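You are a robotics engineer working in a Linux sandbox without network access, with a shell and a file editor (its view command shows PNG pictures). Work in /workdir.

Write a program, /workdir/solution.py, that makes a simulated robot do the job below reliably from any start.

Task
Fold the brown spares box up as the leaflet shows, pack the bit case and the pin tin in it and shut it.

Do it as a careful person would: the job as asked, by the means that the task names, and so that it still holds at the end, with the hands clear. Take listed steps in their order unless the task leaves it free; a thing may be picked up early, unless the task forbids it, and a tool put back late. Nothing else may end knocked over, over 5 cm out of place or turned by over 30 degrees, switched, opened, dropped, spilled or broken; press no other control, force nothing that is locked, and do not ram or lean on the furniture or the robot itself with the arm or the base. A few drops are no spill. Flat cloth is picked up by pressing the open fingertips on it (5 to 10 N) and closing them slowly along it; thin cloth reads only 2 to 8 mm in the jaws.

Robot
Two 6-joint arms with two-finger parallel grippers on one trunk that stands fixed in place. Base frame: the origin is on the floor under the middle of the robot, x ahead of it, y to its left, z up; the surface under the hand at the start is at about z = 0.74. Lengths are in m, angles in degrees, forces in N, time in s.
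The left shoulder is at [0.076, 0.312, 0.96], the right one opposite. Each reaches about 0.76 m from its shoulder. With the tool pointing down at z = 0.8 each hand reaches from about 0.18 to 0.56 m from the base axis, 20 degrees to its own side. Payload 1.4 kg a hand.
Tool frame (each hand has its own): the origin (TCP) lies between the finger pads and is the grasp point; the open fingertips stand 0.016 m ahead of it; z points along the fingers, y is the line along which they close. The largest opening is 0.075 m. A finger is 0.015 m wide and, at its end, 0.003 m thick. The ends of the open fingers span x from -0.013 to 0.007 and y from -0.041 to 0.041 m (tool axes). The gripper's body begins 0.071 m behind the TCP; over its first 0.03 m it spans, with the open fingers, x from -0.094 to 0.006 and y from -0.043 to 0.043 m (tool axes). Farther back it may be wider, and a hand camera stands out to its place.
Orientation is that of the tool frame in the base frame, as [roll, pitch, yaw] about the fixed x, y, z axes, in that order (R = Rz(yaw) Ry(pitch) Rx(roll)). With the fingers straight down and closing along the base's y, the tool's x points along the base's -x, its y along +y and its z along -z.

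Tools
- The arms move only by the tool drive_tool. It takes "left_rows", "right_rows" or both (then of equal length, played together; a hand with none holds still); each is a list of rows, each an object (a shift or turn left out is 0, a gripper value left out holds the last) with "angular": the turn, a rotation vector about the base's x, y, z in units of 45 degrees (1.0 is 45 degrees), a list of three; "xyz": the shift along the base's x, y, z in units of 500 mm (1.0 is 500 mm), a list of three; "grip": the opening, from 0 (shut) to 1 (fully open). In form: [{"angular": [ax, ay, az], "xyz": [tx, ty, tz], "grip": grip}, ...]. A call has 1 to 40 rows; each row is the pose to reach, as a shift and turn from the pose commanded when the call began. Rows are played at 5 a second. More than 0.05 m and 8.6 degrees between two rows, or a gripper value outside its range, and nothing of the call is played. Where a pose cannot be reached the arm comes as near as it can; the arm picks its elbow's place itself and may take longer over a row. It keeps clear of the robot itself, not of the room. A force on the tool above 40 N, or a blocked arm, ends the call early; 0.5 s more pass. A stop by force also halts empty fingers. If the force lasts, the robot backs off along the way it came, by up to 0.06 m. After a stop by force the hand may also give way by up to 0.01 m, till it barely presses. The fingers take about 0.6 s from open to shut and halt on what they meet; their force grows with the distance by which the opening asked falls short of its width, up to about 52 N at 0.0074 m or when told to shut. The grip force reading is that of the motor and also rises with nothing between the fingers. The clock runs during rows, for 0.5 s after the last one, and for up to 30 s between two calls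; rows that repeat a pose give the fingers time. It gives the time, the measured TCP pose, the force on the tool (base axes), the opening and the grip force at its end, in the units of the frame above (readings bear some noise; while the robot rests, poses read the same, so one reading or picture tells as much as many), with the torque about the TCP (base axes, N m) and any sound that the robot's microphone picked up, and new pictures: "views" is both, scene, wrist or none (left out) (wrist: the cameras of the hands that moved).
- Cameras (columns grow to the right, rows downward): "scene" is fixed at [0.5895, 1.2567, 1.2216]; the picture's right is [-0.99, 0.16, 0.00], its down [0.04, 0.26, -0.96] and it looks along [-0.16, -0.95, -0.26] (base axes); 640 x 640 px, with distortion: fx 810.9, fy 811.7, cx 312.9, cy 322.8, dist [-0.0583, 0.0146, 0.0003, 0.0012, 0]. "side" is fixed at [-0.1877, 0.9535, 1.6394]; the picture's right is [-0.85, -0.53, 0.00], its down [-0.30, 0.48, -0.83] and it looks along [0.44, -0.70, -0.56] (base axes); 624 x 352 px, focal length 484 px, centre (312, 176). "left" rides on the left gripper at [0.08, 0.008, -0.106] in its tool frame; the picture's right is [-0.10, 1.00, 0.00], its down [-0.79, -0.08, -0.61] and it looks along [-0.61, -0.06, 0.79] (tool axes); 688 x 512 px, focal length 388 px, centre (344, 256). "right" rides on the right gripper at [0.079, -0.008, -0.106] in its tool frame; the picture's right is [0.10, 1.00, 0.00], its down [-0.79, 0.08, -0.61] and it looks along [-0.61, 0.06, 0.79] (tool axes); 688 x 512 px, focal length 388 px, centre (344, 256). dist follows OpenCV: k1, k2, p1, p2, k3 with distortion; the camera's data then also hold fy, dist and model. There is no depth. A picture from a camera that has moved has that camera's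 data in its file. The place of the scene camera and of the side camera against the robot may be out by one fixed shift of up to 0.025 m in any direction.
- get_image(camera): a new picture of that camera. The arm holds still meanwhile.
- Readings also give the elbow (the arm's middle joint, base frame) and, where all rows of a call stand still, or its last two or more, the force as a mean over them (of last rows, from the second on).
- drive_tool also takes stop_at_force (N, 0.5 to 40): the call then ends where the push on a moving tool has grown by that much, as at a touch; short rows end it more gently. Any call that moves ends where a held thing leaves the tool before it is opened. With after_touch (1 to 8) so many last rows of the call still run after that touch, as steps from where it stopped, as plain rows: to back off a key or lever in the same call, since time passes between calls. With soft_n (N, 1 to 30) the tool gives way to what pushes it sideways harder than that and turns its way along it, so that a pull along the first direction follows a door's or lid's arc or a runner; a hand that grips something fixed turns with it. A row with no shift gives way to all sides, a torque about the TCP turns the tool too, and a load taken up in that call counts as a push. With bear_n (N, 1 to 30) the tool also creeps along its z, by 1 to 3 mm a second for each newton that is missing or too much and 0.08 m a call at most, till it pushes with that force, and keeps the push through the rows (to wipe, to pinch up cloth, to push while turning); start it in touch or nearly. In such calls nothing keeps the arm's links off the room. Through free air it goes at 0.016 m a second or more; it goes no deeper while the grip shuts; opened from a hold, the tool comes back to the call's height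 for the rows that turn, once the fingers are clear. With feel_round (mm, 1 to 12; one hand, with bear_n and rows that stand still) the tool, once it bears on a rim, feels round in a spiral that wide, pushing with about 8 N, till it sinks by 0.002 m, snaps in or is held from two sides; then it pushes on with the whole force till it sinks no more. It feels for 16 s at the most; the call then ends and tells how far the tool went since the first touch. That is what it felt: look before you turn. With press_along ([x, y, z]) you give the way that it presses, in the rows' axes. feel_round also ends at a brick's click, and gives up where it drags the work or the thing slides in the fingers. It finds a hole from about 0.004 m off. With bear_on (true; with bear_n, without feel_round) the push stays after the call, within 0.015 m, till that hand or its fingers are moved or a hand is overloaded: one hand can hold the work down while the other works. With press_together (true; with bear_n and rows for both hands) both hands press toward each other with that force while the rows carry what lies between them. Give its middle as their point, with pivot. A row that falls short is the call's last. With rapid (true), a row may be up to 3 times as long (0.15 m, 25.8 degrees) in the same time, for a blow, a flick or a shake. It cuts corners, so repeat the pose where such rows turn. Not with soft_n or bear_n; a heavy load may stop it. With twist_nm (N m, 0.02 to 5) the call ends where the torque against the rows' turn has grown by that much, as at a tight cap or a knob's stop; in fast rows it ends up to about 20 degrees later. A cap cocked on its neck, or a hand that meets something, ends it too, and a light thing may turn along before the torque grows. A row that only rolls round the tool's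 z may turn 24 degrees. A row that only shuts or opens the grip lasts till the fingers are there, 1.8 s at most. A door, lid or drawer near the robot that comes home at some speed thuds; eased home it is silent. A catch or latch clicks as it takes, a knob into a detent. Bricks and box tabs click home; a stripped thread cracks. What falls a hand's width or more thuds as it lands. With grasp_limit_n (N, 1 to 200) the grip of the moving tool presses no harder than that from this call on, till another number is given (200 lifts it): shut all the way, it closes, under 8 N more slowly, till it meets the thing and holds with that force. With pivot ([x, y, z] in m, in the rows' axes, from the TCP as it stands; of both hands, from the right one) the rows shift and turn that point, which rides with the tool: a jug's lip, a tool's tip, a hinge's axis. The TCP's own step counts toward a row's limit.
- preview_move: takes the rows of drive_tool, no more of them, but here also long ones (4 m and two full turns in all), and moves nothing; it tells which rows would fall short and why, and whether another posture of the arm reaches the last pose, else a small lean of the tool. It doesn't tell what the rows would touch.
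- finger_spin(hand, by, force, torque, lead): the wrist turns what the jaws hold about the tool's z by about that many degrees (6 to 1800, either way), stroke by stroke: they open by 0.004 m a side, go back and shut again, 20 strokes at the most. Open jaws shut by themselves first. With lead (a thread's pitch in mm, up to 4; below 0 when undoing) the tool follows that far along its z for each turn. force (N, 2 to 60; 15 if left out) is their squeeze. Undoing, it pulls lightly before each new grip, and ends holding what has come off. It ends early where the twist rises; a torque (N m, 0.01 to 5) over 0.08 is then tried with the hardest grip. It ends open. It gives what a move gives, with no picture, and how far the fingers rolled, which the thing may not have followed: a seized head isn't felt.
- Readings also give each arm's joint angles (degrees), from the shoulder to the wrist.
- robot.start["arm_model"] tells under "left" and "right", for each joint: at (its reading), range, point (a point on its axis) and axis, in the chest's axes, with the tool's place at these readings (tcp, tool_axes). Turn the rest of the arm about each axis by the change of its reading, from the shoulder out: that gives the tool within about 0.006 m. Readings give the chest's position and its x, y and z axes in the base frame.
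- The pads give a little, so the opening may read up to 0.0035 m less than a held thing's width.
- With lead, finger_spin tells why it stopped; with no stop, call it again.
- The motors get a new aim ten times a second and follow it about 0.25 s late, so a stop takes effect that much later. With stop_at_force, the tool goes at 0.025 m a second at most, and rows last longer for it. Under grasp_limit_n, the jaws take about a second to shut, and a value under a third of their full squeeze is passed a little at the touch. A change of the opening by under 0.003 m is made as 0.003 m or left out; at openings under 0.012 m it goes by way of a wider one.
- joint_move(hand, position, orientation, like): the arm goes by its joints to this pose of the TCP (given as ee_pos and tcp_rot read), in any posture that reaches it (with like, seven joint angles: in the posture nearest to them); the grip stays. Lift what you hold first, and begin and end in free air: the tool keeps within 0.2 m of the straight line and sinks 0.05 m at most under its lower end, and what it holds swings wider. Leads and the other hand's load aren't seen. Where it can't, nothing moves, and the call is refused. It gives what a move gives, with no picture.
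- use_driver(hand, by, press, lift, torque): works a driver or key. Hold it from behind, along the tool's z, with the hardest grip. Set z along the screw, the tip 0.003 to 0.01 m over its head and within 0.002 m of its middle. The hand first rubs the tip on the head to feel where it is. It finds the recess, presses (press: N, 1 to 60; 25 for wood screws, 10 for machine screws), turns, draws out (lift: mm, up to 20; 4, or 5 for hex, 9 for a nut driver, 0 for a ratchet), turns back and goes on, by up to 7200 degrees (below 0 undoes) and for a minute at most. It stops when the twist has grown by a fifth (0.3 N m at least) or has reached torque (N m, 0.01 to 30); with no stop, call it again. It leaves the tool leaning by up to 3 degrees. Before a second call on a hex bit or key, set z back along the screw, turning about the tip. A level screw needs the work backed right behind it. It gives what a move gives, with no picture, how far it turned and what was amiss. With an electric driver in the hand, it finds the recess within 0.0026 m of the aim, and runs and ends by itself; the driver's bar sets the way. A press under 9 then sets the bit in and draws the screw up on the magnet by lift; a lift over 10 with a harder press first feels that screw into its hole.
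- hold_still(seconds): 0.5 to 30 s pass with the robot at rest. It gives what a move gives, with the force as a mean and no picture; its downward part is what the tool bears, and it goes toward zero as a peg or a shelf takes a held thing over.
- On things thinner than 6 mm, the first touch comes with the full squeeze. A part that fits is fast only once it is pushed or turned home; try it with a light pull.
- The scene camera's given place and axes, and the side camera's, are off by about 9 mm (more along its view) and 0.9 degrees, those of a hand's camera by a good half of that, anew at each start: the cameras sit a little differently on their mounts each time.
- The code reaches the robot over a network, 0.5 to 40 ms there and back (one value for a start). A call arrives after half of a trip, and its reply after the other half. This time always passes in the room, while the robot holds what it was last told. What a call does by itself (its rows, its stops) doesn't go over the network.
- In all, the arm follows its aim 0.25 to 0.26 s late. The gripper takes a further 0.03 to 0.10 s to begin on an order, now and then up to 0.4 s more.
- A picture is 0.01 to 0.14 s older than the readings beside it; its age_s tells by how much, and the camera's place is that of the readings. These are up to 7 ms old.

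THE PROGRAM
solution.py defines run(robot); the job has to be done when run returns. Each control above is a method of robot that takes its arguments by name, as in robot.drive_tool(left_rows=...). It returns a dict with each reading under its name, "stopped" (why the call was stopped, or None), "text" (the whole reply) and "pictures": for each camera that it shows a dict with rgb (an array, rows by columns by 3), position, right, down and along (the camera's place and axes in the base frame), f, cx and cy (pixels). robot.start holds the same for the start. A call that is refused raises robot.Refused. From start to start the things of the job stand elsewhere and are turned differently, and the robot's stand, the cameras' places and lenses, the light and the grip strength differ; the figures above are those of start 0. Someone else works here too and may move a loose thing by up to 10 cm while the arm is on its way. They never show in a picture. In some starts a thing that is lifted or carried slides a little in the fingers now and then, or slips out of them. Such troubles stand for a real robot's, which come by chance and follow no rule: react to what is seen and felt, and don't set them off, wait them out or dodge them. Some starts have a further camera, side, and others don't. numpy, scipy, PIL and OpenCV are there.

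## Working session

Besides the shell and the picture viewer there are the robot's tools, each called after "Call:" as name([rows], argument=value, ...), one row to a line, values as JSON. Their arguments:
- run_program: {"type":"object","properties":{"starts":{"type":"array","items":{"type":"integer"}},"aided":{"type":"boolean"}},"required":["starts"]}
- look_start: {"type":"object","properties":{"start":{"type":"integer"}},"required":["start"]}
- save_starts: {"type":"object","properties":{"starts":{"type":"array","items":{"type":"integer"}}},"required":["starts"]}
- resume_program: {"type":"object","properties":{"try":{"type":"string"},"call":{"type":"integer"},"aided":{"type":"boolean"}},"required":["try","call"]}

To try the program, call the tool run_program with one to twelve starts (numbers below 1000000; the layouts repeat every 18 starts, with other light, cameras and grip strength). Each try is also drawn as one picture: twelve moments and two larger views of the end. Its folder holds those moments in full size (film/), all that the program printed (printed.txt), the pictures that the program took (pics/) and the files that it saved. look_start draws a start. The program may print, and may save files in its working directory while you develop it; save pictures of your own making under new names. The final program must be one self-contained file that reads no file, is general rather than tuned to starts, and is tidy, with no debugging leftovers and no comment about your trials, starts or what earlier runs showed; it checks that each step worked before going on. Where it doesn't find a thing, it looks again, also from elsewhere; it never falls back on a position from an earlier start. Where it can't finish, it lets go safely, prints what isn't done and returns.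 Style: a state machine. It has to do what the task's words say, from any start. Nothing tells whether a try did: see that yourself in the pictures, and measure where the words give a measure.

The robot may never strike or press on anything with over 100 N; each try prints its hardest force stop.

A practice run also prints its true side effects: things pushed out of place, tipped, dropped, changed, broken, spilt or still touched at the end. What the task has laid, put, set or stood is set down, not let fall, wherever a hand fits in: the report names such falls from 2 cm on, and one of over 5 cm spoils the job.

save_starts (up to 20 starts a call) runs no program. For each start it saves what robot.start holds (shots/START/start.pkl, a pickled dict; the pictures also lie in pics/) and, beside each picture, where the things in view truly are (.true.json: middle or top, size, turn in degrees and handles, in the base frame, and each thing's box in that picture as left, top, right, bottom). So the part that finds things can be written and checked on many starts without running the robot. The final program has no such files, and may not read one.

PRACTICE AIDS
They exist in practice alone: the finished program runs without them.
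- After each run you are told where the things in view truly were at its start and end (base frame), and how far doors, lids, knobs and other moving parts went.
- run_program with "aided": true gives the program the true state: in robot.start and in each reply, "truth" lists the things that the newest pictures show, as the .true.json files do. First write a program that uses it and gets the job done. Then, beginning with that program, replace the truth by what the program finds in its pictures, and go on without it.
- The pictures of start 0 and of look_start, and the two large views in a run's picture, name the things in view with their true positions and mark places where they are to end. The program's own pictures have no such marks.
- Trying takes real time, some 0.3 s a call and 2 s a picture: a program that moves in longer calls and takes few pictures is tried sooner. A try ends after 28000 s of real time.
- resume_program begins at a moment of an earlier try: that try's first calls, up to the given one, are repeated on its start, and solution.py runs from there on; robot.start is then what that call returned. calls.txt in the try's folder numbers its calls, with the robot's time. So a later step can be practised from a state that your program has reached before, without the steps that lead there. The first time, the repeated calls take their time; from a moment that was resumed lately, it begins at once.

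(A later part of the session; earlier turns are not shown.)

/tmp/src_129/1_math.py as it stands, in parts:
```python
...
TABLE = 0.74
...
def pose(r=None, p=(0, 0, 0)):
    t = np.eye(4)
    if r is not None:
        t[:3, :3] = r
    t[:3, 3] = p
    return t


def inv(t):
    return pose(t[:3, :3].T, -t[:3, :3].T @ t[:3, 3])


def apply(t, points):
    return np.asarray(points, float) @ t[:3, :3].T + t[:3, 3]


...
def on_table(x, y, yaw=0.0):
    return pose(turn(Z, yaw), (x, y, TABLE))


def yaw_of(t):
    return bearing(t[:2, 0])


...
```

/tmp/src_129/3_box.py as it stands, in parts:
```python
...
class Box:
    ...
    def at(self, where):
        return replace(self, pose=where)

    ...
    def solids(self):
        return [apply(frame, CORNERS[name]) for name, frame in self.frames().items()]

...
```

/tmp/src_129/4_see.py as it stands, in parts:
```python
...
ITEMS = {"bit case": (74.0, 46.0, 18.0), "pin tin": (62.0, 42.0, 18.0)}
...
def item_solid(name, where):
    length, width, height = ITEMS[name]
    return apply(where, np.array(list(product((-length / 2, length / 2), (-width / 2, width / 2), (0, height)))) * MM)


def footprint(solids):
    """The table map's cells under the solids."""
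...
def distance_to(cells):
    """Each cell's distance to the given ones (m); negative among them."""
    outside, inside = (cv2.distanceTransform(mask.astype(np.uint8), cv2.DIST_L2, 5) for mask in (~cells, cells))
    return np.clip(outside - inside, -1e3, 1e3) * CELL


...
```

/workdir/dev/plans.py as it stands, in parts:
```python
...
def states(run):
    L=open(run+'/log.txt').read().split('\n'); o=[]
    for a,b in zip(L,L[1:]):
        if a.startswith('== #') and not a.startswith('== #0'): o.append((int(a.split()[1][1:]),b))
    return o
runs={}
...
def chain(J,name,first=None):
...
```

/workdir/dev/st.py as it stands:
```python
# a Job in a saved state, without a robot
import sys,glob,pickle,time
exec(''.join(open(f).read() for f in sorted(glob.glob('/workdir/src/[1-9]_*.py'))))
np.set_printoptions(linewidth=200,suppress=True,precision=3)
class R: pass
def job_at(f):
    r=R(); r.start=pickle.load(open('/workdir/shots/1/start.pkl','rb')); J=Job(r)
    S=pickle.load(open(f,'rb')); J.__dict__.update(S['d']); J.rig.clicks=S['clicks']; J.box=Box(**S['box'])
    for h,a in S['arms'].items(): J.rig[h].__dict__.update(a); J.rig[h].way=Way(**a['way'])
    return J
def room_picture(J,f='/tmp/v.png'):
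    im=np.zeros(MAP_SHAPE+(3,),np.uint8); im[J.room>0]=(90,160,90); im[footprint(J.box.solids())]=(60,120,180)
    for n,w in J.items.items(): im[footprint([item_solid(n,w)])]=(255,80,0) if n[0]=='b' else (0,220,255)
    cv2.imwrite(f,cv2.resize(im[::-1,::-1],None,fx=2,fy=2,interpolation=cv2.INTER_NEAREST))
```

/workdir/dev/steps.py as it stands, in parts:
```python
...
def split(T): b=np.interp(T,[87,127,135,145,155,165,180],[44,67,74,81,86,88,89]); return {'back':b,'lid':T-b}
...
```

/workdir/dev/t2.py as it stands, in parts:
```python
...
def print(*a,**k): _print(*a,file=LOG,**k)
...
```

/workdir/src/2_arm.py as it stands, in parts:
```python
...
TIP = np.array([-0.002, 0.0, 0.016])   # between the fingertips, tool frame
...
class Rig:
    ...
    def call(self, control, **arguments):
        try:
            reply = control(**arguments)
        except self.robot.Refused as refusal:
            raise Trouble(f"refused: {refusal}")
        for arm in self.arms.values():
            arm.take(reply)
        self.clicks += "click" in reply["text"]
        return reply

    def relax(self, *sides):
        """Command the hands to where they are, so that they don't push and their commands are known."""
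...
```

```bash
cd /workdir && cat > dev/plans2.py <<'E'
src=open('/workdir/dev/plans.py').read().split('def one(k)')[0]
exec(src)
def one(k):
    r=runs[k]; st=states(r); n0=[s for s,x in st if x.startswith(('feel','lift the left'))][0]; n=[s for s,x in st if x.startswith('pack')][0]
    J0=job_at(f'{r}/state{n0}.pkl'); J=job_at(f'{r}/state{n}.pkl'); base=dict(J0.items); rng=np.random.default_rng(k); out=[]; c=Counter()
    for name in ITEMS:
        e=1 if name[0]=='p' else -1; cnt=0
        for i in range(200):
            if cnt>=int(sys.argv[1]): break
            w=on_table(rng.uniform(.25,.5),0.087+e*rng.uniform(.15,.25),rng.uniform(-50,50))
            fp=footprint([item_solid(name,w)]); others=footprint(J0.box.solids())
            if J0.room[fp].min()<0.01 or distance_to(others)[fp].min()<0.002: continue
            J0.items=dict(base); J0.items[name]=w; res=[]
            for j in range(4):
                s=next(x for x in J0.states() if not x.done)
                if not s.name.startswith('move'): break
                try: side,ways,skill=s.action.args[1]()
                except Trouble: res.append('FAIL'); break
                if skill==J0.tow: J0.items[name]=pose(p=apply(ways[2].pose,TIP)-apply(ways[1].pose,TIP))@J0.items[name]; res.append('tow')
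                else: J0.items[name]=ways[-1].pose@inv(ways[1].pose)@J0.items[name]; res.append('carry')
                J0.items[name][2,3]=TABLE
            if not res: continue
            cnt+=1; at=J0.items[name][:2,3].copy()
            if res[-1]!='FAIL': J.items=dict(J0.items); res+=['|']+chain(J,name)
            c[' '.join(res)]+=1
            if res[-1]!='pack' or at[0]>0.54: out.append(f'{name[0]}({w[0,3]:.3f},{w[1,3]:.3f},{yaw_of(w):.0f}) {"/".join(res)} -> {at}')
    return f'{k} {dict(c)}\n'+''.join('    '+x+'\n' for x in out)
if __name__=='__main__':
    with Pool(2) as p:
        for l in p.imap(one,[int(a) for a in sys.argv[2:]] or sorted(runs)): print(l,end='',flush=True)
E
export OMP_NUM_THREADS=1 OPENBLAS_NUM_THREADS=1; time timeout 400 python3 dev/plans2.py 6
```

```text
0 {'carry | pack': 8, 'tow | pack': 4}
1 {'carry | pack': 8, 'tow | pack': 4}
2 {'carry | pack': 10, 'tow | pack': 2}
3 {'tow | pack': 4, 'carry | pack': 8}
4 {'carry | pack': 8, 'tow | pack': 4}
5 {'carry | pack': 11, 'tow | pack': 1}
6 {'tow | pack': 6, 'carry | pack': 6}
7 {'carry | pack': 7, 'tow | tow pack': 2, 'tow | pack': 3}
8 {'carry | pack': 3, 'tow | pack': 4, 'tow | tow pack': 5}
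9 {'carry | pack': 9, 'tow | pack': 3}
10 {'carry | pack': 8, 'tow | pack': 4}
11 {'tow | pack': 4, 'carry | pack': 8}
12 {'carry | pack': 10, 'tow | pack': 2}
13 {'carry | pack': 5, 'tow | pack': 7}
14 {'carry | pack': 10, 'tow | pack': 2}
15 {'carry | pack': 9, 'tow | tow pack': 1, 'tow | pack': 2}
16 {'carry | pack': 9, 'tow | pack': 3}
17 {'tow | pack': 4, 'carry | pack': 8}
real	0m26.250s
user	0m50.190s
sys	0m0.080s
```

```bash
cd /workdir && python3 - <<'E'
p='src/2_arm.py'; s=open(p).read()
s=s.replace('''        self.clicks += "click" in reply["text"]
''','''        self.clicks += "click" in reply["text"]
        for contact in re.findall(r".* leant on .*", reply["text"]):
            print("  warning:", contact)
''')
open(p,'w').write(s)
E
sh dev/mk.sh && python3 -m py_compile solution.py && awk 'length>120' solution.py | wc -l && diff /tmp/final_129.py solution.py; cp solution.py /tmp/final_131.py; rm -rf /tmp/src_131; cp -r src /tmp/src_131
```

```text
0
186c186,187
<         points += [(32 * cos(a), 32 * sin(a), z) for a in range(0, 360, 45) for z in (-120, -150, -180, -210)]
---
>         points += [(x + 32 * cos(a), 32 * sin(a), z)
>                    for x, a, z in product((0, -44), range(0, 360, 45), (-120, -150, -180, -210))]
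276a278,283
>     def housing(self, q):
>         """Points on the motor that stands out from the wrist at the true joint angles q, base frame."""
>         _, axes, points = self.chain(q)
>         grid = np.array(list(product((0, 29, 58), (-29, 0, 29), (-29, 29)))) * MM
>         return apply(self.foot_error, points[4] + grid @ (axes[4], axes[3], np.cross(axes[4], axes[3])))
> 
394a402,403
>         for contact in re.findall(r".* leant on .*", reply["text"]):
>             print("  warning:", contact)
838c847
<         q = None
---
>         arm, q = self.rig[side], None
843,844c852,853
<             q, margin = self.rig[side].reach(way, q)
<             if margin < 3 or q[ELBOW] < np.radians(20):
---
>             q, margin = arm.reach(way, q)
>             if margin < 3 or q[ELBOW] < np.radians(20) or self.leeway(arm.housing(q)) < leeway:
```

Call:
run_program(starts=[210,211,212,213,214,215,188,187,245,180,184,186])

```text
start 210: the program ran to its end; ended at 904 s after 432 calls; force stops 0; side effects: none; picture: runs/131_start210/film.png
truly, at the start (base frame, m): brown spares box middle [0.295, 0.058, 0.741], turned -96.0 degrees; bit case middle [0.466, -0.145, 0.749], turned 157.0 degrees; brown spares box inside top [0.297, 0.058, 0.743], turned -96.0 degrees; pin tin middle [0.35, 0.321, 0.749], turned 86.0 degrees; box leaflet middle [0.429, -0.421, 0.873], turned -83.0 degrees; brown spares box left side middle [0.307, 0.17, 0.741], turned to 0.0 degrees (shut 90.0, open 0.0); brown spares box left back ear middle [0.389, 0.162, 0.741], turned to 0.0 degrees (shut 90.0, open 0.0); brown spares box left front ear middle [0.222, 0.179, 0.741], turned to -0.0 degrees (shut 90.0, open 0.0); brown spares box left lid wing middle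 [0.469, 0.143, 0.741], turned to 0.0 degrees (shut 90.0, open 0.0); brown spares box back wall middle [0.378, 0.049, 0.741], turned to -0.0 degrees (shut 90.0, open 0.0); brown spares box front wall middle [0.212, 0.066, 0.741], turned to -0.0 degrees (shut 90.0, open 0.0); brown spares box wall top middle [0.188, 0.069, 0.741], turned to -0.0 degrees (shut 90.0, open 0.0); brown spares box inner wall middle [0.163, 0.072, 0.741], turned to 0.0 degrees (shut 90.0, open 0.0); brown spares box lid middle [0.456, 0.041, 0.741], turned to -0.0 degrees (shut 90.0, open 0.0); brown spares box right side middle [0.284, -0.055, 0.741], turned to 0.0 degrees (shut 90.0, open 0.0); brown spares box lid flap middle [0.529, 0.034, 0.741], turned to 0.0 degrees (shut 90.0, open 0.0)
truly, at the end (base frame, m): brown spares box middle [0.338, 0.111, 0.741], turned -82.0 degrees; bit case middle [0.346, 0.078, 0.752], turned -171.0 degrees; brown spares box inside top [0.34, 0.112, 0.743], turned -82.0 degrees; pin tin middle [0.337, 0.148, 0.752], turned 6.0 degrees; box leaflet middle [0.429, -0.421, 0.873], turned -83.0 degrees; brown spares box left side middle [0.326, 0.202, 0.763], turned to 91.1 degrees (shut 90.0, open 0.0); brown spares box left lid wing middle [0.332, 0.197, 0.766], turned to 95.1 degrees (shut 90.0, open 0.0); brown spares box left front ear middle [0.272, 0.167, 0.762], turned to 89.6 degrees (shut 90.0, open 0.0); brown spares box wall top middle [0.28, 0.104, 0.785], turned to 77.3 degrees (shut 90.0, open 0.0); brown spares box left back ear middle [0.388, 0.185, 0.762], turned to 89.4 degrees (shut 90.0, open 0.0); brown spares box lid middle [0.345, 0.112, 0.782], turned to 95.0 degrees (shut 90.0, open 0.0); brown spares box inner wall middle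 [0.284, 0.104, 0.765], turned to 101.5 degrees (shut 90.0, open 0.0); brown spares box front wall middle [0.277, 0.103, 0.763], turned to 89.5 degrees (shut 90.0, open 0.0); brown spares box lid flap middle [0.289, 0.105, 0.763], turned to 84.6 degrees (shut 90.0, open 0.0); brown spares box back wall middle [0.401, 0.12, 0.763], turned to 87.2 degrees (shut 90.0, open 0.0); brown spares box right front ear middle [0.289, 0.04, 0.763], turned to 89.6 degrees (shut 90.0, open 0.0)
truly, parts that move: brown spares box left side turns from 90 (shut) to 0 (open) degrees: 0 at the start, -0.1 to 136.3 on the way, 91.1 at the end; brown spares box left back ear turns from 90 (shut) to 0 (open) degrees: 0 at the start, -3.9 to 161.5 on the way, 89.4 at the end; brown spares box left front ear turns from 90 (shut) to 0 (open) degrees: -0 at the start, -4 to 149.5 on the way, 89.6 at the end; brown spares box left lid wing turns from 90 (shut) to 0 (open) degrees: 0 at the start, -1.4 to 172 on the way, 95.1 at the end; brown spares box back wall turns from 90 (shut) to 0 (open) degrees: -0 at the start, -0.8 to 88.7 on the way, 87.2 at the end; brown spares box front wall turns from 90 (shut) to 0 (open) degrees: -0 at the start, -0 to 91.3 on the way, 89.5 at the end; brown spares box wall top turns from 90 (shut) to 0 (open) degrees: -0 at the start, -0 to 85.4 on the way, 77.3 at the end; brown spares box inner wall turns from 90 (shut) to 0 (open) degrees: 0 at the start, 0 to 110.5 on the way, 101.5 at the end
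find the blank
put the box in place
move the pin tin out of the way
feel the base
lift the left side
fold the left side up
lift the right side
fold the right side up
fold the left ears in
fold the right ears in
fold the front up
roll the front over until its tabs click
put the box in place
fold the back up
crease the lid
fold the left wing in
fold the right wing in
fold the flap in
pack the bit case
pack the bit case
  trouble: stopped in row 11 (right hand): the force on the tool changed by as much as was asked; the commanded pose now lies on the row's line, as far along as the tool got
find the bit case
put the box in place
pack the bit case
pack the pin tin
shut the lid
The box is folded, packed and shut.

start 211: the program ran to its end; ended at 811 s after 389 calls; force stops 0; side effects: none; picture: runs/131_start211/film.png
truly, at the start (base frame, m): brown spares box middle [0.371, 0.125, 0.741], turned -70.0 degrees; bit case middle [0.317, -0.242, 0.749], turned 148.0 degrees; brown spares box inside top [0.373, 0.125, 0.743], turned -70.0 degrees; pin tin middle [0.371, 0.335, 0.749], turned 25.0 degrees; brown spares box left side middle [0.332, 0.231, 0.741], turned to 0.0 degrees (shut 90.0, open 0.0); brown spares box right front ear middle [0.33, -0.011, 0.741], turned to -0.0 degrees (shut 90.0, open 0.0); brown spares box left front ear middle [0.252, 0.201, 0.741], turned to -0.0 degrees (shut 90.0, open 0.0); brown spares box left back ear middle [0.409, 0.259, 0.741], turned to 0.0 degrees (shut 90.0, open 0.0); brown spares box inner wall middle [0.247, 0.079, 0.741], turned to 0.0 degrees (shut 90.0, open 0.0); brown spares box wall top middle [0.27, 0.087, 0.741], turned to -0.0 degrees (shut 90.0, open 0.0); brown spares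 box front wall middle [0.293, 0.096, 0.741], turned to -0.0 degrees (shut 90.0, open 0.0); brown spares box right side middle [0.41, 0.019, 0.741], turned to 0.0 degrees (shut 90.0, open 0.0); brown spares box back wall middle [0.449, 0.154, 0.741], turned to -0.0 degrees (shut 90.0, open 0.0); brown spares box left lid wing middle [0.489, 0.278, 0.741], turned to 0.0 degrees (shut 90.0, open 0.0); brown spares box lid middle [0.522, 0.181, 0.741], turned to -0.0 degrees (shut 90.0, open 0.0); brown spares box right back ear middle [0.488, 0.047, 0.741], turned to 0.0 degrees (shut 90.0, open 0.0)
truly, at the end (base frame, m): brown spares box middle [0.337, 0.105, 0.741], turned -83.0 degrees; bit case middle [0.345, 0.071, 0.752], turned -172.0 degrees; brown spares box inside top [0.339, 0.105, 0.743], turned -83.0 degrees; pin tin middle [0.332, 0.144, 0.752], turned 7.0 degrees; brown spares box left side middle [0.326, 0.195, 0.763], turned to 91.3 degrees (shut 90.0, open 0.0); brown spares box left lid wing middle [0.332, 0.191, 0.766], turned to 94.6 degrees (shut 90.0, open 0.0); brown spares box left front ear middle [0.271, 0.161, 0.762], turned to 89.6 degrees (shut 90.0, open 0.0); brown spares box wall top middle [0.279, 0.098, 0.785], turned to 77.4 degrees (shut 90.0, open 0.0); brown spares box left back ear middle [0.387, 0.178, 0.762], turned to 89.4 degrees (shut 90.0, open 0.0); brown spares box lid middle [0.344, 0.106, 0.782], turned to 95.4 degrees (shut 90.0, open 0.0); brown spares box inner wall middle [0.283, 0.098, 0.765], turned to 101.4 degrees (shut 90.0, open 0.0); brown spares box front wall middle [0.276, 0.097, 0.763], turned to 89.5 degrees (shut 90.0, open 0.0); brown spares box lid flap middle [0.287, 0.099, 0.762], turned to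 84.2 degrees (shut 90.0, open 0.0); box leaflet middle [0.543, -0.431, 0.873], turned -92.0 degrees; brown spares box back wall middle [0.399, 0.113, 0.763], turned to 87.3 degrees (shut 90.0, open 0.0); brown spares box right lid wing middle [0.353, 0.021, 0.766], turned to 95.0 degrees (shut 90.0, open 0.0)
truly, parts that move: brown spares box left side turns from 90 (shut) to 0 (open) degrees: 0 at the start, -0.1 to 135 on the way, 91.3 at the end; brown spares box right front ear turns from 90 (shut) to 0 (open) degrees: -0 at the start, -5.7 to 154 on the way, 89.6 at the end; brown spares box left front ear turns from 90 (shut) to 0 (open) degrees: -0 at the start, -1.5 to 150.8 on the way, 89.6 at the end; brown spares box left back ear turns from 90 (shut) to 0 (open) degrees: 0 at the start, -1.5 to 162.7 on the way, 89.4 at the end; brown spares box inner wall turns from 90 (shut) to 0 (open) degrees: 0 at the start, 0 to 110.2 on the way, 101.4 at the end; brown spares box wall top turns from 90 (shut) to 0 (open) degrees: -0 at the start, -0 to 82.7 on the way, 77.4 at the end; brown spares box front wall turns from 90 (shut) to 0 (open) degrees: -0 at the start, -0 to 91.1 on the way, 89.5 at the end; brown spares box right side turns from 90 (shut) to 0 (open) degrees: 0 at the start, -0.1 to 137.1 on the way, 89.7 at the end
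find the blank
put the box in place
put the box in place
move the pin tin out of the way
feel the base
lift the left side
fold the left side up
lift the right side
fold the right side up
fold the left ears in
fold the right ears in
fold the front up
roll the front over until its tabs click
put the box in place
fold the back up
crease the lid
fold the left wing in
fold the right wing in
fold the flap in
pack the bit case
pack the pin tin
shut the lid
The box is folded, packed and shut.

start 212: the program ran to its end; ended at 813 s after 389 calls; force stops 0; side effects: none; picture: runs/131_start212/film.png
truly, at the start (base frame, m): brown spares box middle [0.382, 0.069, 0.741], turned -96.0 degrees; bit case middle [0.466, -0.169, 0.749], turned -170.0 degrees; brown spares box inside top [0.384, 0.069, 0.743], turned -96.0 degrees; pin tin middle [0.502, 0.244, 0.749], turned 4.0 degrees; box leaflet middle [0.461, -0.44, 0.873], turned -85.0 degrees; brown spares box left front ear middle [0.31, 0.191, 0.741], turned to -0.0 degrees (shut 90.0, open 0.0); brown spares box left side middle [0.395, 0.181, 0.741], turned to 0.0 degrees (shut 90.0, open 0.0); brown spares box front wall middle [0.299, 0.078, 0.741], turned to -0.0 degrees (shut 90.0, open 0.0); brown spares box wall top middle [0.275, 0.081, 0.741], turned to -0.0 degrees (shut 90.0, open 0.0); brown spares box left back ear middle [0.477, 0.172, 0.741], turned to 0.0 degrees (shut 90.0, open 0.0); brown spares box inner wall middle [0.25, 0.084, 0.741], turned to 0.0 degrees (shut 90.0, open 0.0); brown spares box back wall middle [0.465, 0.06, 0.741], turned to -0.0 degrees (shut 90.0, open 0.0); brown spares box left lid wing middle [0.557, 0.153, 0.741], turned to 0.0 degrees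 (shut 90.0, open 0.0); brown spares box right front ear middle [0.285, -0.034, 0.741], turned to -0.0 degrees (shut 90.0, open 0.0); brown spares box right side middle [0.369, -0.044, 0.741], turned to 0.0 degrees (shut 90.0, open 0.0); brown spares box lid middle [0.542, 0.051, 0.741], turned to -0.0 degrees (shut 90.0, open 0.0)
truly, at the end (base frame, m): brown spares box middle [0.339, 0.101, 0.741], turned -84.0 degrees; bit case middle [0.345, 0.063, 0.752], turned -174.0 degrees; brown spares box inside top [0.34, 0.101, 0.743], turned -84.0 degrees; pin tin middle [0.334, 0.138, 0.752], turned 6.0 degrees; brown spares box left side middle [0.33, 0.192, 0.763], turned to 90.0 degrees (shut 90.0, open 0.0); brown spares box left lid wing middle [0.335, 0.187, 0.767], turned to 94.3 degrees (shut 90.0, open 0.0); brown spares box left front ear middle [0.274, 0.159, 0.763], turned to 89.6 degrees (shut 90.0, open 0.0); box leaflet middle [0.461, -0.44, 0.873], turned -85.0 degrees; brown spares box wall top middle [0.281, 0.095, 0.785], turned to 78.6 degrees (shut 90.0, open 0.0); brown spares box left back ear middle [0.391, 0.173, 0.763], turned to 89.3 degrees (shut 90.0, open 0.0); brown spares box lid middle [0.346, 0.101, 0.783], turned to 94.6 degrees (shut 90.0, open 0.0); brown spares box inner wall middle [0.284, 0.095, 0.765], turned to 100.2 degrees (shut 90.0, open 0.0); brown spares box lid flap middle [0.289, 0.096, 0.764], turned to 85.0 degrees (shut 90.0, open 0.0); brown spares box front wall middle [0.277, 0.095, 0.763], turned to 89.4 degrees (shut 90.0, open 0.0); brown spares box back wall middle [0.401, 0.107, 0.763], turned to 87.2 degrees (shut 90.0, open 0.0); brown spares box right front ear middle [0.287, 0.031, 0.763], turned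 to 89.5 degrees (shut 90.0, open 0.0)
truly, parts that move: brown spares box left front ear turns from 90 (shut) to 0 (open) degrees: -0 at the start, -2.6 to 150.7 on the way, 89.6 at the end; brown spares box left side turns from 90 (shut) to 0 (open) degrees: 0 at the start, -0.1 to 135.6 on the way, 90 at the end; brown spares box front wall turns from 90 (shut) to 0 (open) degrees: -0 at the start, -0 to 91.3 on the way, 89.4 at the end; brown spares box wall top turns from 90 (shut) to 0 (open) degrees: -0 at the start, -0 to 90 on the way, 78.6 at the end; brown spares box left back ear turns from 90 (shut) to 0 (open) degrees: 0 at the start, -2.6 to 161.7 on the way, 89.3 at the end; brown spares box inner wall turns from 90 (shut) to 0 (open) degrees: 0 at the start, 0 to 110.6 on the way, 100.2 at the end; brown spares box back wall turns from 90 (shut) to 0 (open) degrees: -0 at the start, -0.6 to 90.6 on the way, 87.2 at the end; brown spares box left lid wing turns from 90 (shut) to 0 (open) degrees: 0 at the start, -0.2 to 172 on the way, 94.3 at the end
find the blank
put the box in place
move the pin tin out of the way
feel the base
lift the left side
fold the left side up
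lift the right side
fold the right side up
fold the left ears in
fold the right ears in
fold the front up
roll the front over until its tabs click
put the box in place
fold the back up
crease the lid
fold the left wing in
fold the right wing in
fold the flap in
pack the bit case
pack the bit case
pack the pin tin
shut the lid
The box is folded, packed and shut.

start 213: the program ran to its end; ended at 869 s after 422 calls; force stops 0; side effects: none; picture: runs/131_start213/film.png
truly, at the start (base frame, m): brown spares box middle [0.307, 0.058, 0.741], turned -107.0 degrees; bit case middle [0.552, -0.122, 0.749], turned -91.0 degrees; brown spares box inside top [0.308, 0.058, 0.743], turned -107.0 degrees; pin tin middle [0.388, 0.241, 0.749], turned 177.0 degrees; box leaflet middle [0.431, -0.417, 0.873], turned -104.0 degrees; brown spares box left side middle [0.339, 0.167, 0.741], turned to 0.0 degrees (shut 90.0, open 0.0); brown spares box left front ear middle [0.257, 0.191, 0.741], turned to -0.0 degrees (shut 90.0, open 0.0); brown spares box front wall middle [0.227, 0.082, 0.741], turned to -0.0 degrees (shut 90.0, open 0.0); brown spares box wall top middle [0.203, 0.089, 0.741], turned to -0.0 degrees (shut 90.0, open 0.0); brown spares box left back ear middle [0.418, 0.143, 0.741], turned to 0.0 degrees (shut 90.0, open 0.0); brown spares box inner wall middle [0.18, 0.096, 0.741], turned to 0.0 degrees (shut 90.0, open 0.0); brown spares box back wall middle [0.387, 0.034, 0.741], turned to -0.0 degrees (shut 90.0, open 0.0); brown spares box left lid wing middle [0.493, 0.11, 0.741], turned to 0.0 degrees (shut 90.0, open 0.0); brown spares box right side middle [0.274, -0.05, 0.741], turned to 0.0 degrees (shut 90.0, open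 0.0); brown spares box right front ear middle [0.193, -0.025, 0.741], turned to -0.0 degrees (shut 90.0, open 0.0); brown spares box lid middle [0.461, 0.012, 0.741], turned to -0.0 degrees (shut 90.0, open 0.0)
truly, at the end (base frame, m): brown spares box middle [0.348, 0.104, 0.741], turned -82.0 degrees; bit case middle [0.355, 0.069, 0.752], turned -171.0 degrees; brown spares box inside top [0.349, 0.104, 0.743], turned -82.0 degrees; pin tin middle [0.344, 0.141, 0.752], turned -172.0 degrees; box leaflet middle [0.431, -0.417, 0.873], turned -104.0 degrees; brown spares box left lid wing middle [0.34, 0.19, 0.768], turned to 93.7 degrees (shut 90.0, open 0.0); brown spares box left side middle [0.335, 0.195, 0.763], turned to 89.2 degrees (shut 90.0, open 0.0); brown spares box left front ear middle [0.281, 0.16, 0.763], turned to 89.5 degrees (shut 90.0, open 0.0); brown spares box wall top middle [0.29, 0.096, 0.785], turned to 76.7 degrees (shut 90.0, open 0.0); brown spares box left back ear middle [0.396, 0.179, 0.763], turned to 89.3 degrees (shut 90.0, open 0.0); brown spares box lid middle [0.355, 0.105, 0.784], turned to 93.6 degrees (shut 90.0, open 0.0); brown spares box lid flap middle [0.298, 0.097, 0.766], turned to 86.0 degrees (shut 90.0, open 0.0); brown spares box inner wall middle [0.294, 0.097, 0.765], turned to 102.1 degrees (shut 90.0, open 0.0); brown spares box front wall middle [0.287, 0.096, 0.763], turned to 89.5 degrees (shut 90.0, open 0.0); brown spares box back wall middle [0.41, 0.113, 0.763], turned to 87.2 degrees (shut 90.0, open 0.0); brown spares box right front ear middle [0.299, 0.032, 0.763], turned to 89.5 degrees (shut 90.0, open 0.0)
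truly, parts that move: brown spares box left side turns from 90 (shut) to 0 (open) degrees: 0 at the start, -0.1 to 136.1 on the way, 89.2 at the end; brown spares box left front ear turns from 90 (shut) to 0 (open) degrees: -0 at the start, -3.6 to 152.9 on the way, 89.5 at the end; brown spares box front wall turns from 90 (shut) to 0 (open) degrees: -0 at the start, -0 to 91.4 on the way, 89.5 at the end; brown spares box wall top turns from 90 (shut) to 0 (open) degrees: -0 at the start, -0 to 80.8 on the way, 76.7 at the end; brown spares box left back ear turns from 90 (shut) to 0 (open) degrees: 0 at the start, -3.6 to 162.3 on the way, 89.3 at the end; brown spares box inner wall turns from 90 (shut) to 0 (open) degrees: 0 at the start, 0 to 110.9 on the way, 102.1 at the end; brown spares box back wall turns from 90 (shut) to 0 (open) degrees: -0 at the start, -0.8 to 90.6 on the way, 87.2 at the end; brown spares box left lid wing turns from 90 (shut) to 0 (open) degrees: 0 at the start, -0.6 to 172 on the way, 93.7 at the end
find the blank
move the bit case out of the way
move the pin tin out of the way
put the box in place
put the box in place
feel the base
lift the left side
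fold the left side up
lift the right side
fold the right side up
fold the left ears in
fold the right ears in
fold the front up
roll the front over until its tabs click
put the box in place
fold the back up
crease the lid
fold the left wing in
fold the right wing in
fold the flap in
pack the bit case
pack the bit case
pack the pin tin
shut the lid
The box is folded, packed and shut.

start 214: the program ran to its end; ended at 890 s after 437 calls; force stops 1, the hardest at 40 N; side effects: none; picture: runs/131_start214/film.png
truly, at the start (base frame, m): brown spares box middle [0.354, -0.075, 0.741], turned -67.0 degrees; bit case middle [0.644, -0.127, 0.749], turned -88.0 degrees; brown spares box inside top [0.356, -0.075, 0.743], turned -67.0 degrees; pin tin middle [0.542, 0.185, 0.749], turned -17.0 degrees; brown spares box front wall middle [0.278, -0.108, 0.741], turned to -0.0 degrees (shut 90.0, open 0.0); brown spares box wall top middle [0.255, -0.117, 0.741], turned to -0.0 degrees (shut 90.0, open 0.0); brown spares box right front ear middle [0.319, -0.213, 0.741], turned to -0.0 degrees (shut 90.0, open 0.0); brown spares box inner wall middle [0.232, -0.127, 0.741], turned to 0.0 degrees (shut 90.0, open 0.0); brown spares box right side middle [0.398, -0.18, 0.741], turned to 0.0 degrees (shut 90.0, open 0.0); brown spares box left front ear middle [0.232, -0.004, 0.741], turned to -0.0 degrees (shut 90.0, open 0.0); brown spares box back wall middle [0.431, -0.043, 0.741], turned to -0.0 degrees (shut 90.0, open 0.0); brown spares box right back ear middle [0.474, -0.148, 0.741], turned to 0.0 degrees (shut 90.0, open 0.0); brown spares box left side middle [0.311, 0.029, 0.741], turned to 0.0 degrees (shut 90.0, open 0.0);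 brown spares box left back ear middle [0.387, 0.061, 0.741], turned to 0.0 degrees (shut 90.0, open 0.0); brown spares box lid middle [0.503, -0.013, 0.741], turned to -0.0 degrees (shut 90.0, open 0.0); brown spares box right lid wing middle [0.545, -0.107, 0.741], turned to 0.0 degrees (shut 90.0, open 0.0)
truly, at the end (base frame, m): brown spares box middle [0.329, 0.103, 0.741], turned -84.0 degrees; bit case middle [0.332, 0.067, 0.752], turned -174.0 degrees; brown spares box inside top [0.331, 0.103, 0.743], turned -84.0 degrees; pin tin middle [0.325, 0.139, 0.752], turned 5.0 degrees; brown spares box left lid wing middle [0.325, 0.188, 0.767], turned to 95.5 degrees (shut 90.0, open 0.0); brown spares box left side middle [0.32, 0.193, 0.763], turned to 90.7 degrees (shut 90.0, open 0.0); brown spares box left front ear middle [0.264, 0.16, 0.763], turned to 89.6 degrees (shut 90.0, open 0.0); brown spares box wall top middle [0.271, 0.096, 0.785], turned to 77.6 degrees (shut 90.0, open 0.0); brown spares box left back ear middle [0.38, 0.175, 0.763], turned to 89.4 degrees (shut 90.0, open 0.0); brown spares box lid middle [0.336, 0.103, 0.783], turned to 94.5 degrees (shut 90.0, open 0.0); brown spares box inner wall middle [0.275, 0.097, 0.765], turned to 101.2 degrees (shut 90.0, open 0.0); brown spares box lid flap middle [0.279, 0.097, 0.764], turned to 85.1 degrees (shut 90.0, open 0.0); brown spares box front wall middle [0.268, 0.096, 0.763], turned to 89.5 degrees (shut 90.0, open 0.0); brown spares box back wall middle [0.392, 0.109, 0.763], turned to 87.2 degrees (shut 90.0, open 0.0); brown spares box right front ear middle [0.278, 0.032, 0.763], turned to 89.6 degrees (shut 90.0, open 0.0); box leaflet middle [0.561, -0.465, 0.873], turned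 -92.0 degrees
truly, parts that move: brown spares box front wall turns from 90 (shut) to 0 (open) degrees: -0 at the start, -0 to 90.9 on the way, 89.5 at the end; brown spares box wall top turns from 90 (shut) to 0 (open) degrees: -0 at the start, -0 to 88.7 on the way, 77.6 at the end; brown spares box right front ear turns from 90 (shut) to 0 (open) degrees: -0 at the start, -4.8 to 153.4 on the way, 89.6 at the end; brown spares box inner wall turns from 90 (shut) to 0 (open) degrees: 0 at the start, 0 to 111 on the way, 101.2 at the end; brown spares box right side turns from 90 (shut) to 0 (open) degrees: 0 at the start, 0 to 136.7 on the way, 89.5 at the end; brown spares box left front ear turns from 90 (shut) to 0 (open) degrees: -0 at the start, -3.6 to 150.6 on the way, 89.6 at the end; brown spares box back wall turns from 90 (shut) to 0 (open) degrees: -0 at the start, -0.8 to 90.6 on the way, 87.2 at the end; brown spares box right back ear turns from 90 (shut) to 0 (open) degrees: 0 at the start, -4.8 to 163.1 on the way, 89.4 at the end
find the blank
move the pin tin out of the way
put the box in place
  trouble: stopped in row 24 (right hand): the force on the tool passed its limit at 40 N (the readings are from after the stop); the commanded pose is now the measured one
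put the box in place
put the box in place
feel the base
lift the left side
fold the left side up
lift the right side
fold the right side up
fold the left ears in
fold the right ears in
fold the front up
roll the front over until its tabs click
put the box in place
fold the back up
crease the lid
fold the left wing in
fold the right wing in
fold the flap in
pack the bit case
pack the bit case
pack the bit case
pack the pin tin
shut the lid
The box is folded, packed and shut.

start 215: the program ran to its end; ended at 803 s after 389 calls; force stops 0; side effects: none; picture: runs/131_start215/film.png
truly, at the start (base frame, m): brown spares box middle [0.468, 0.057, 0.741], turned -62.0 degrees; bit case middle [0.561, -0.224, 0.749], turned 20.0 degrees; brown spares box inside top [0.47, 0.058, 0.743], turned -62.0 degrees; pin tin middle [0.419, 0.22, 0.749], turned 113.0 degrees; brown spares box left front ear middle [0.339, 0.116, 0.741], turned to -0.0 degrees (shut 90.0, open 0.0); brown spares box left side middle [0.414, 0.157, 0.741], turned to 0.0 degrees (shut 90.0, open 0.0); brown spares box inner wall middle [0.351, -0.005, 0.741], turned to 0.0 degrees (shut 90.0, open 0.0); brown spares box wall top middle [0.373, 0.006, 0.741], turned to -0.0 degrees (shut 90.0, open 0.0); brown spares box front wall middle [0.395, 0.018, 0.741], turned to -0.0 degrees (shut 90.0, open 0.0); brown spares box right front ear middle [0.447, -0.082, 0.741], turned to -0.0 degrees (shut 90.0, open 0.0); brown spares box left back ear middle [0.487, 0.196, 0.741], turned to 0.0 degrees (shut 90.0, open 0.0); brown spares box right side middle [0.522, -0.042, 0.741], turned to 0.0 degrees (shut 90.0, open 0.0); brown spares box back wall middle [0.541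, 0.097, 0.741], turned to -0.0 degrees (shut 90.0, open 0.0); brown spares box left lid wing middle [0.564, 0.226, 0.741], turned to 0.0 degrees (shut 90.0, open 0.0); brown spares box lid middle [0.61, 0.134, 0.741], turned to -0.0 degrees (shut 90.0, open 0.0); brown spares box right back ear middle [0.594, -0.003, 0.741], turned to 0.0 degrees (shut 90.0, open 0.0)
truly, at the end (base frame, m): brown spares box middle [0.338, 0.103, 0.741], turned -87.0 degrees; bit case middle [0.347, 0.072, 0.752], turned 8.0 degrees; brown spares box inside top [0.34, 0.103, 0.743], turned -87.0 degrees; pin tin middle [0.337, 0.14, 0.752], turned -177.0 degrees; brown spares box left side middle [0.333, 0.194, 0.763], turned to 89.4 degrees (shut 90.0, open 0.0); brown spares box left lid wing middle [0.338, 0.188, 0.767], turned to 94.5 degrees (shut 90.0, open 0.0); brown spares box left front ear middle [0.276, 0.164, 0.763], turned to 89.6 degrees (shut 90.0, open 0.0); brown spares box wall top middle [0.28, 0.099, 0.785], turned to 76.9 degrees (shut 90.0, open 0.0); brown spares box left back ear middle [0.393, 0.173, 0.763], turned to 89.8 degrees (shut 90.0, open 0.0); brown spares box lid middle [0.345, 0.103, 0.783], turned to 94.2 degrees (shut 90.0, open 0.0); brown spares box inner wall middle [0.283, 0.1, 0.765], turned to 101.9 degrees (shut 90.0, open 0.0); brown spares box front wall middle [0.276, 0.099, 0.763], turned to 89.5 degrees (shut 90.0, open 0.0); brown spares box lid flap middle [0.288, 0.1, 0.764], turned to 85.3 degrees (shut 90.0, open 0.0); brown spares box back wall middle [0.401, 0.106, 0.763], turned to 87.2 degrees (shut 90.0, open 0.0); brown spares box right front ear middle [0.283, 0.035, 0.763], turned to 89.6 degrees (shut 90.0, open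 0.0); brown spares box right lid wing middle [0.348, 0.015, 0.767], turned to 88.4 degrees (shut 90.0, open 0.0)
truly, parts that move: brown spares box left front ear turns from 90 (shut) to 0 (open) degrees: -0 at the start, -2.8 to 152.4 on the way, 89.6 at the end; brown spares box left side turns from 90 (shut) to 0 (open) degrees: 0 at the start, -0.1 to 135.8 on the way, 89.4 at the end; brown spares box inner wall turns from 90 (shut) to 0 (open) degrees: 0 at the start, 0 to 110.9 on the way, 101.9 at the end; brown spares box wall top turns from 90 (shut) to 0 (open) degrees: -0 at the start, -0 to 87.7 on the way, 76.9 at the end; brown spares box front wall turns from 90 (shut) to 0 (open) degrees: -0 at the start, -0 to 91.3 on the way, 89.5 at the end; brown spares box right front ear turns from 90 (shut) to 0 (open) degrees: -0 at the start, -3 to 156.9 on the way, 89.6 at the end; brown spares box left back ear turns from 90 (shut) to 0 (open) degrees: 0 at the start, -2.8 to 161.7 on the way, 89.8 at the end; brown spares box right side turns from 90 (shut) to 0 (open) degrees: 0 at the start, -0.1 to 135.9 on the way, 89.4 at the end
find the blank
move the pin tin out of the way
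put the box in place
put the box in place
feel the base
lift the left side
fold the left side up
lift the right side
fold the right side up
fold the left ears in
fold the right ears in
fold the front up
roll the front over until its tabs click
put the box in place
fold the back up
crease the lid
fold the left wing in
fold the right wing in
fold the flap in
pack the bit case
pack the pin tin
shut the lid
The box is folded, packed and shut.

start 188: the program ran to its end; ended at 869 s after 425 calls; force stops 0; side effects: none; picture: runs/131_start188/film.png
truly, at the start (base frame, m): brown spares box middle [0.364, -0.104, 0.741], turned -73.0 degrees; bit case middle [0.421, -0.27, 0.749], turned -177.0 degrees; brown spares box inside top [0.366, -0.104, 0.743], turned -73.0 degrees; pin tin middle [0.326, 0.193, 0.749], turned 176.0 degrees; brown spares box left front ear middle [0.249, -0.022, 0.741], turned to -0.0 degrees (shut 90.0, open 0.0); brown spares box left side middle [0.33, 0.004, 0.741], turned to 0.0 degrees (shut 90.0, open 0.0); brown spares box left back ear middle [0.409, 0.028, 0.741], turned to 0.0 degrees (shut 90.0, open 0.0); brown spares box right front ear middle [0.317, -0.237, 0.741], turned to -0.0 degrees (shut 90.0, open 0.0); brown spares box front wall middle [0.285, -0.129, 0.741], turned to -0.0 degrees (shut 90.0, open 0.0); brown spares box wall top middle [0.261, -0.137, 0.741], turned to -0.0 degrees (shut 90.0, open 0.0); brown spares box right side middle [0.398, -0.212, 0.741], turned to 0.0 degrees (shut 90.0, open 0.0); brown spares box inner wall middle [0.238, -0.144, 0.741], turned to 0.0 degrees (shut 90.0, open 0.0); brown spares box back wall middle [0.444, -0.079, 0.741], turned to -0.0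 degrees (shut 90.0, open 0.0); brown spares box right back ear middle [0.477, -0.187, 0.741], turned to 0.0 degrees (shut 90.0, open 0.0); brown spares box left lid wing middle [0.49, 0.043, 0.741], turned to 0.0 degrees (shut 90.0, open 0.0); brown spares box lid middle [0.518, -0.056, 0.741], turned to -0.0 degrees (shut 90.0, open 0.0)
truly, at the end (base frame, m): brown spares box middle [0.328, 0.107, 0.741], turned -83.0 degrees; bit case middle [0.334, 0.069, 0.752], turned -172.0 degrees; pin tin middle [0.325, 0.142, 0.752], turned -173.0 degrees; brown spares box left side middle [0.317, 0.197, 0.763], turned to 91.3 degrees (shut 90.0, open 0.0); brown spares box left lid wing middle [0.323, 0.192, 0.767], turned to 96.1 degrees (shut 90.0, open 0.0); brown spares box left front ear middle [0.263, 0.163, 0.762], turned to 89.6 degrees (shut 90.0, open 0.0); brown spares box wall top middle [0.27, 0.1, 0.785], turned to 77.6 degrees (shut 90.0, open 0.0); brown spares box lid middle [0.335, 0.107, 0.783], turned to 94.5 degrees (shut 90.0, open 0.0); brown spares box inner wall middle [0.274, 0.1, 0.765], turned to 101.3 degrees (shut 90.0, open 0.0); brown spares box lid flap middle [0.278, 0.101, 0.764], turned to 85.1 degrees (shut 90.0, open 0.0); brown spares box front wall middle [0.267, 0.099, 0.763], turned to 89.5 degrees (shut 90.0, open 0.0); brown spares box back wall middle [0.391, 0.114, 0.763], turned to 87.2 degrees (shut 90.0, open 0.0); brown spares box right front ear middle [0.278, 0.035, 0.763], turned to 89.6 degrees (shut 90.0, open 0.0); brown spares box right lid wing middle [0.344, 0.022, 0.767], turned to 94.3 degrees (shut 90.0, open 0.0); brown spares box right side middle [0.339, 0.016, 0.763], turned to 89.6 degrees (shut 90.0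, open 0.0); box leaflet middle [0.492, -0.604, 0.873], turned -87.0 degrees
truly, parts that move: brown spares box left front ear turns from 90 (shut) to 0 (open) degrees: -0 at the start, -3.4 to 149.3 on the way, 89.6 at the end; brown spares box left side turns from 90 (shut) to 0 (open) degrees: 0 at the start, -0.1 to 136 on the way, 91.3 at the end; brown spares box left back ear turns from 90 (shut) to 0 (open) degrees: 0 at the start, -3.4 to 161.4 on the way, 89.5 at the end; brown spares box right front ear turns from 90 (shut) to 0 (open) degrees: -0 at the start, -4.2 to 157.8 on the way, 89.6 at the end; brown spares box front wall turns from 90 (shut) to 0 (open) degrees: -0 at the start, -0 to 91.2 on the way, 89.5 at the end; brown spares box wall top turns from 90 (shut) to 0 (open) degrees: -0 at the start, -0 to 81.9 on the way, 77.6 at the end; brown spares box right side turns from 90 (shut) to 0 (open) degrees: 0 at the start, -0.1 to 136.4 on the way, 89.6 at the end; brown spares box inner wall turns from 90 (shut) to 0 (open) degrees: 0 at the start, 0 to 109.9 on the way, 101.3 at the end
find the blank
move the bit case out of the way
move the pin tin out of the way
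put the box in place
put the box in place
feel the base
lift the left side
fold the left side up
lift the right side
fold the right side up
fold the left ears in
fold the right ears in
fold the front up
roll the front over until its tabs click
put the box in place
fold the back up
crease the lid
fold the left wing in
fold the right wing in
fold the flap in
pack the bit case
pack the pin tin
pack the pin tin
shut the lid
The box is folded, packed and shut.

start 187: the program ran to its end; ended at 836 s after 396 calls; force stops 0; side effects: none; picture: runs/131_start187/film.png
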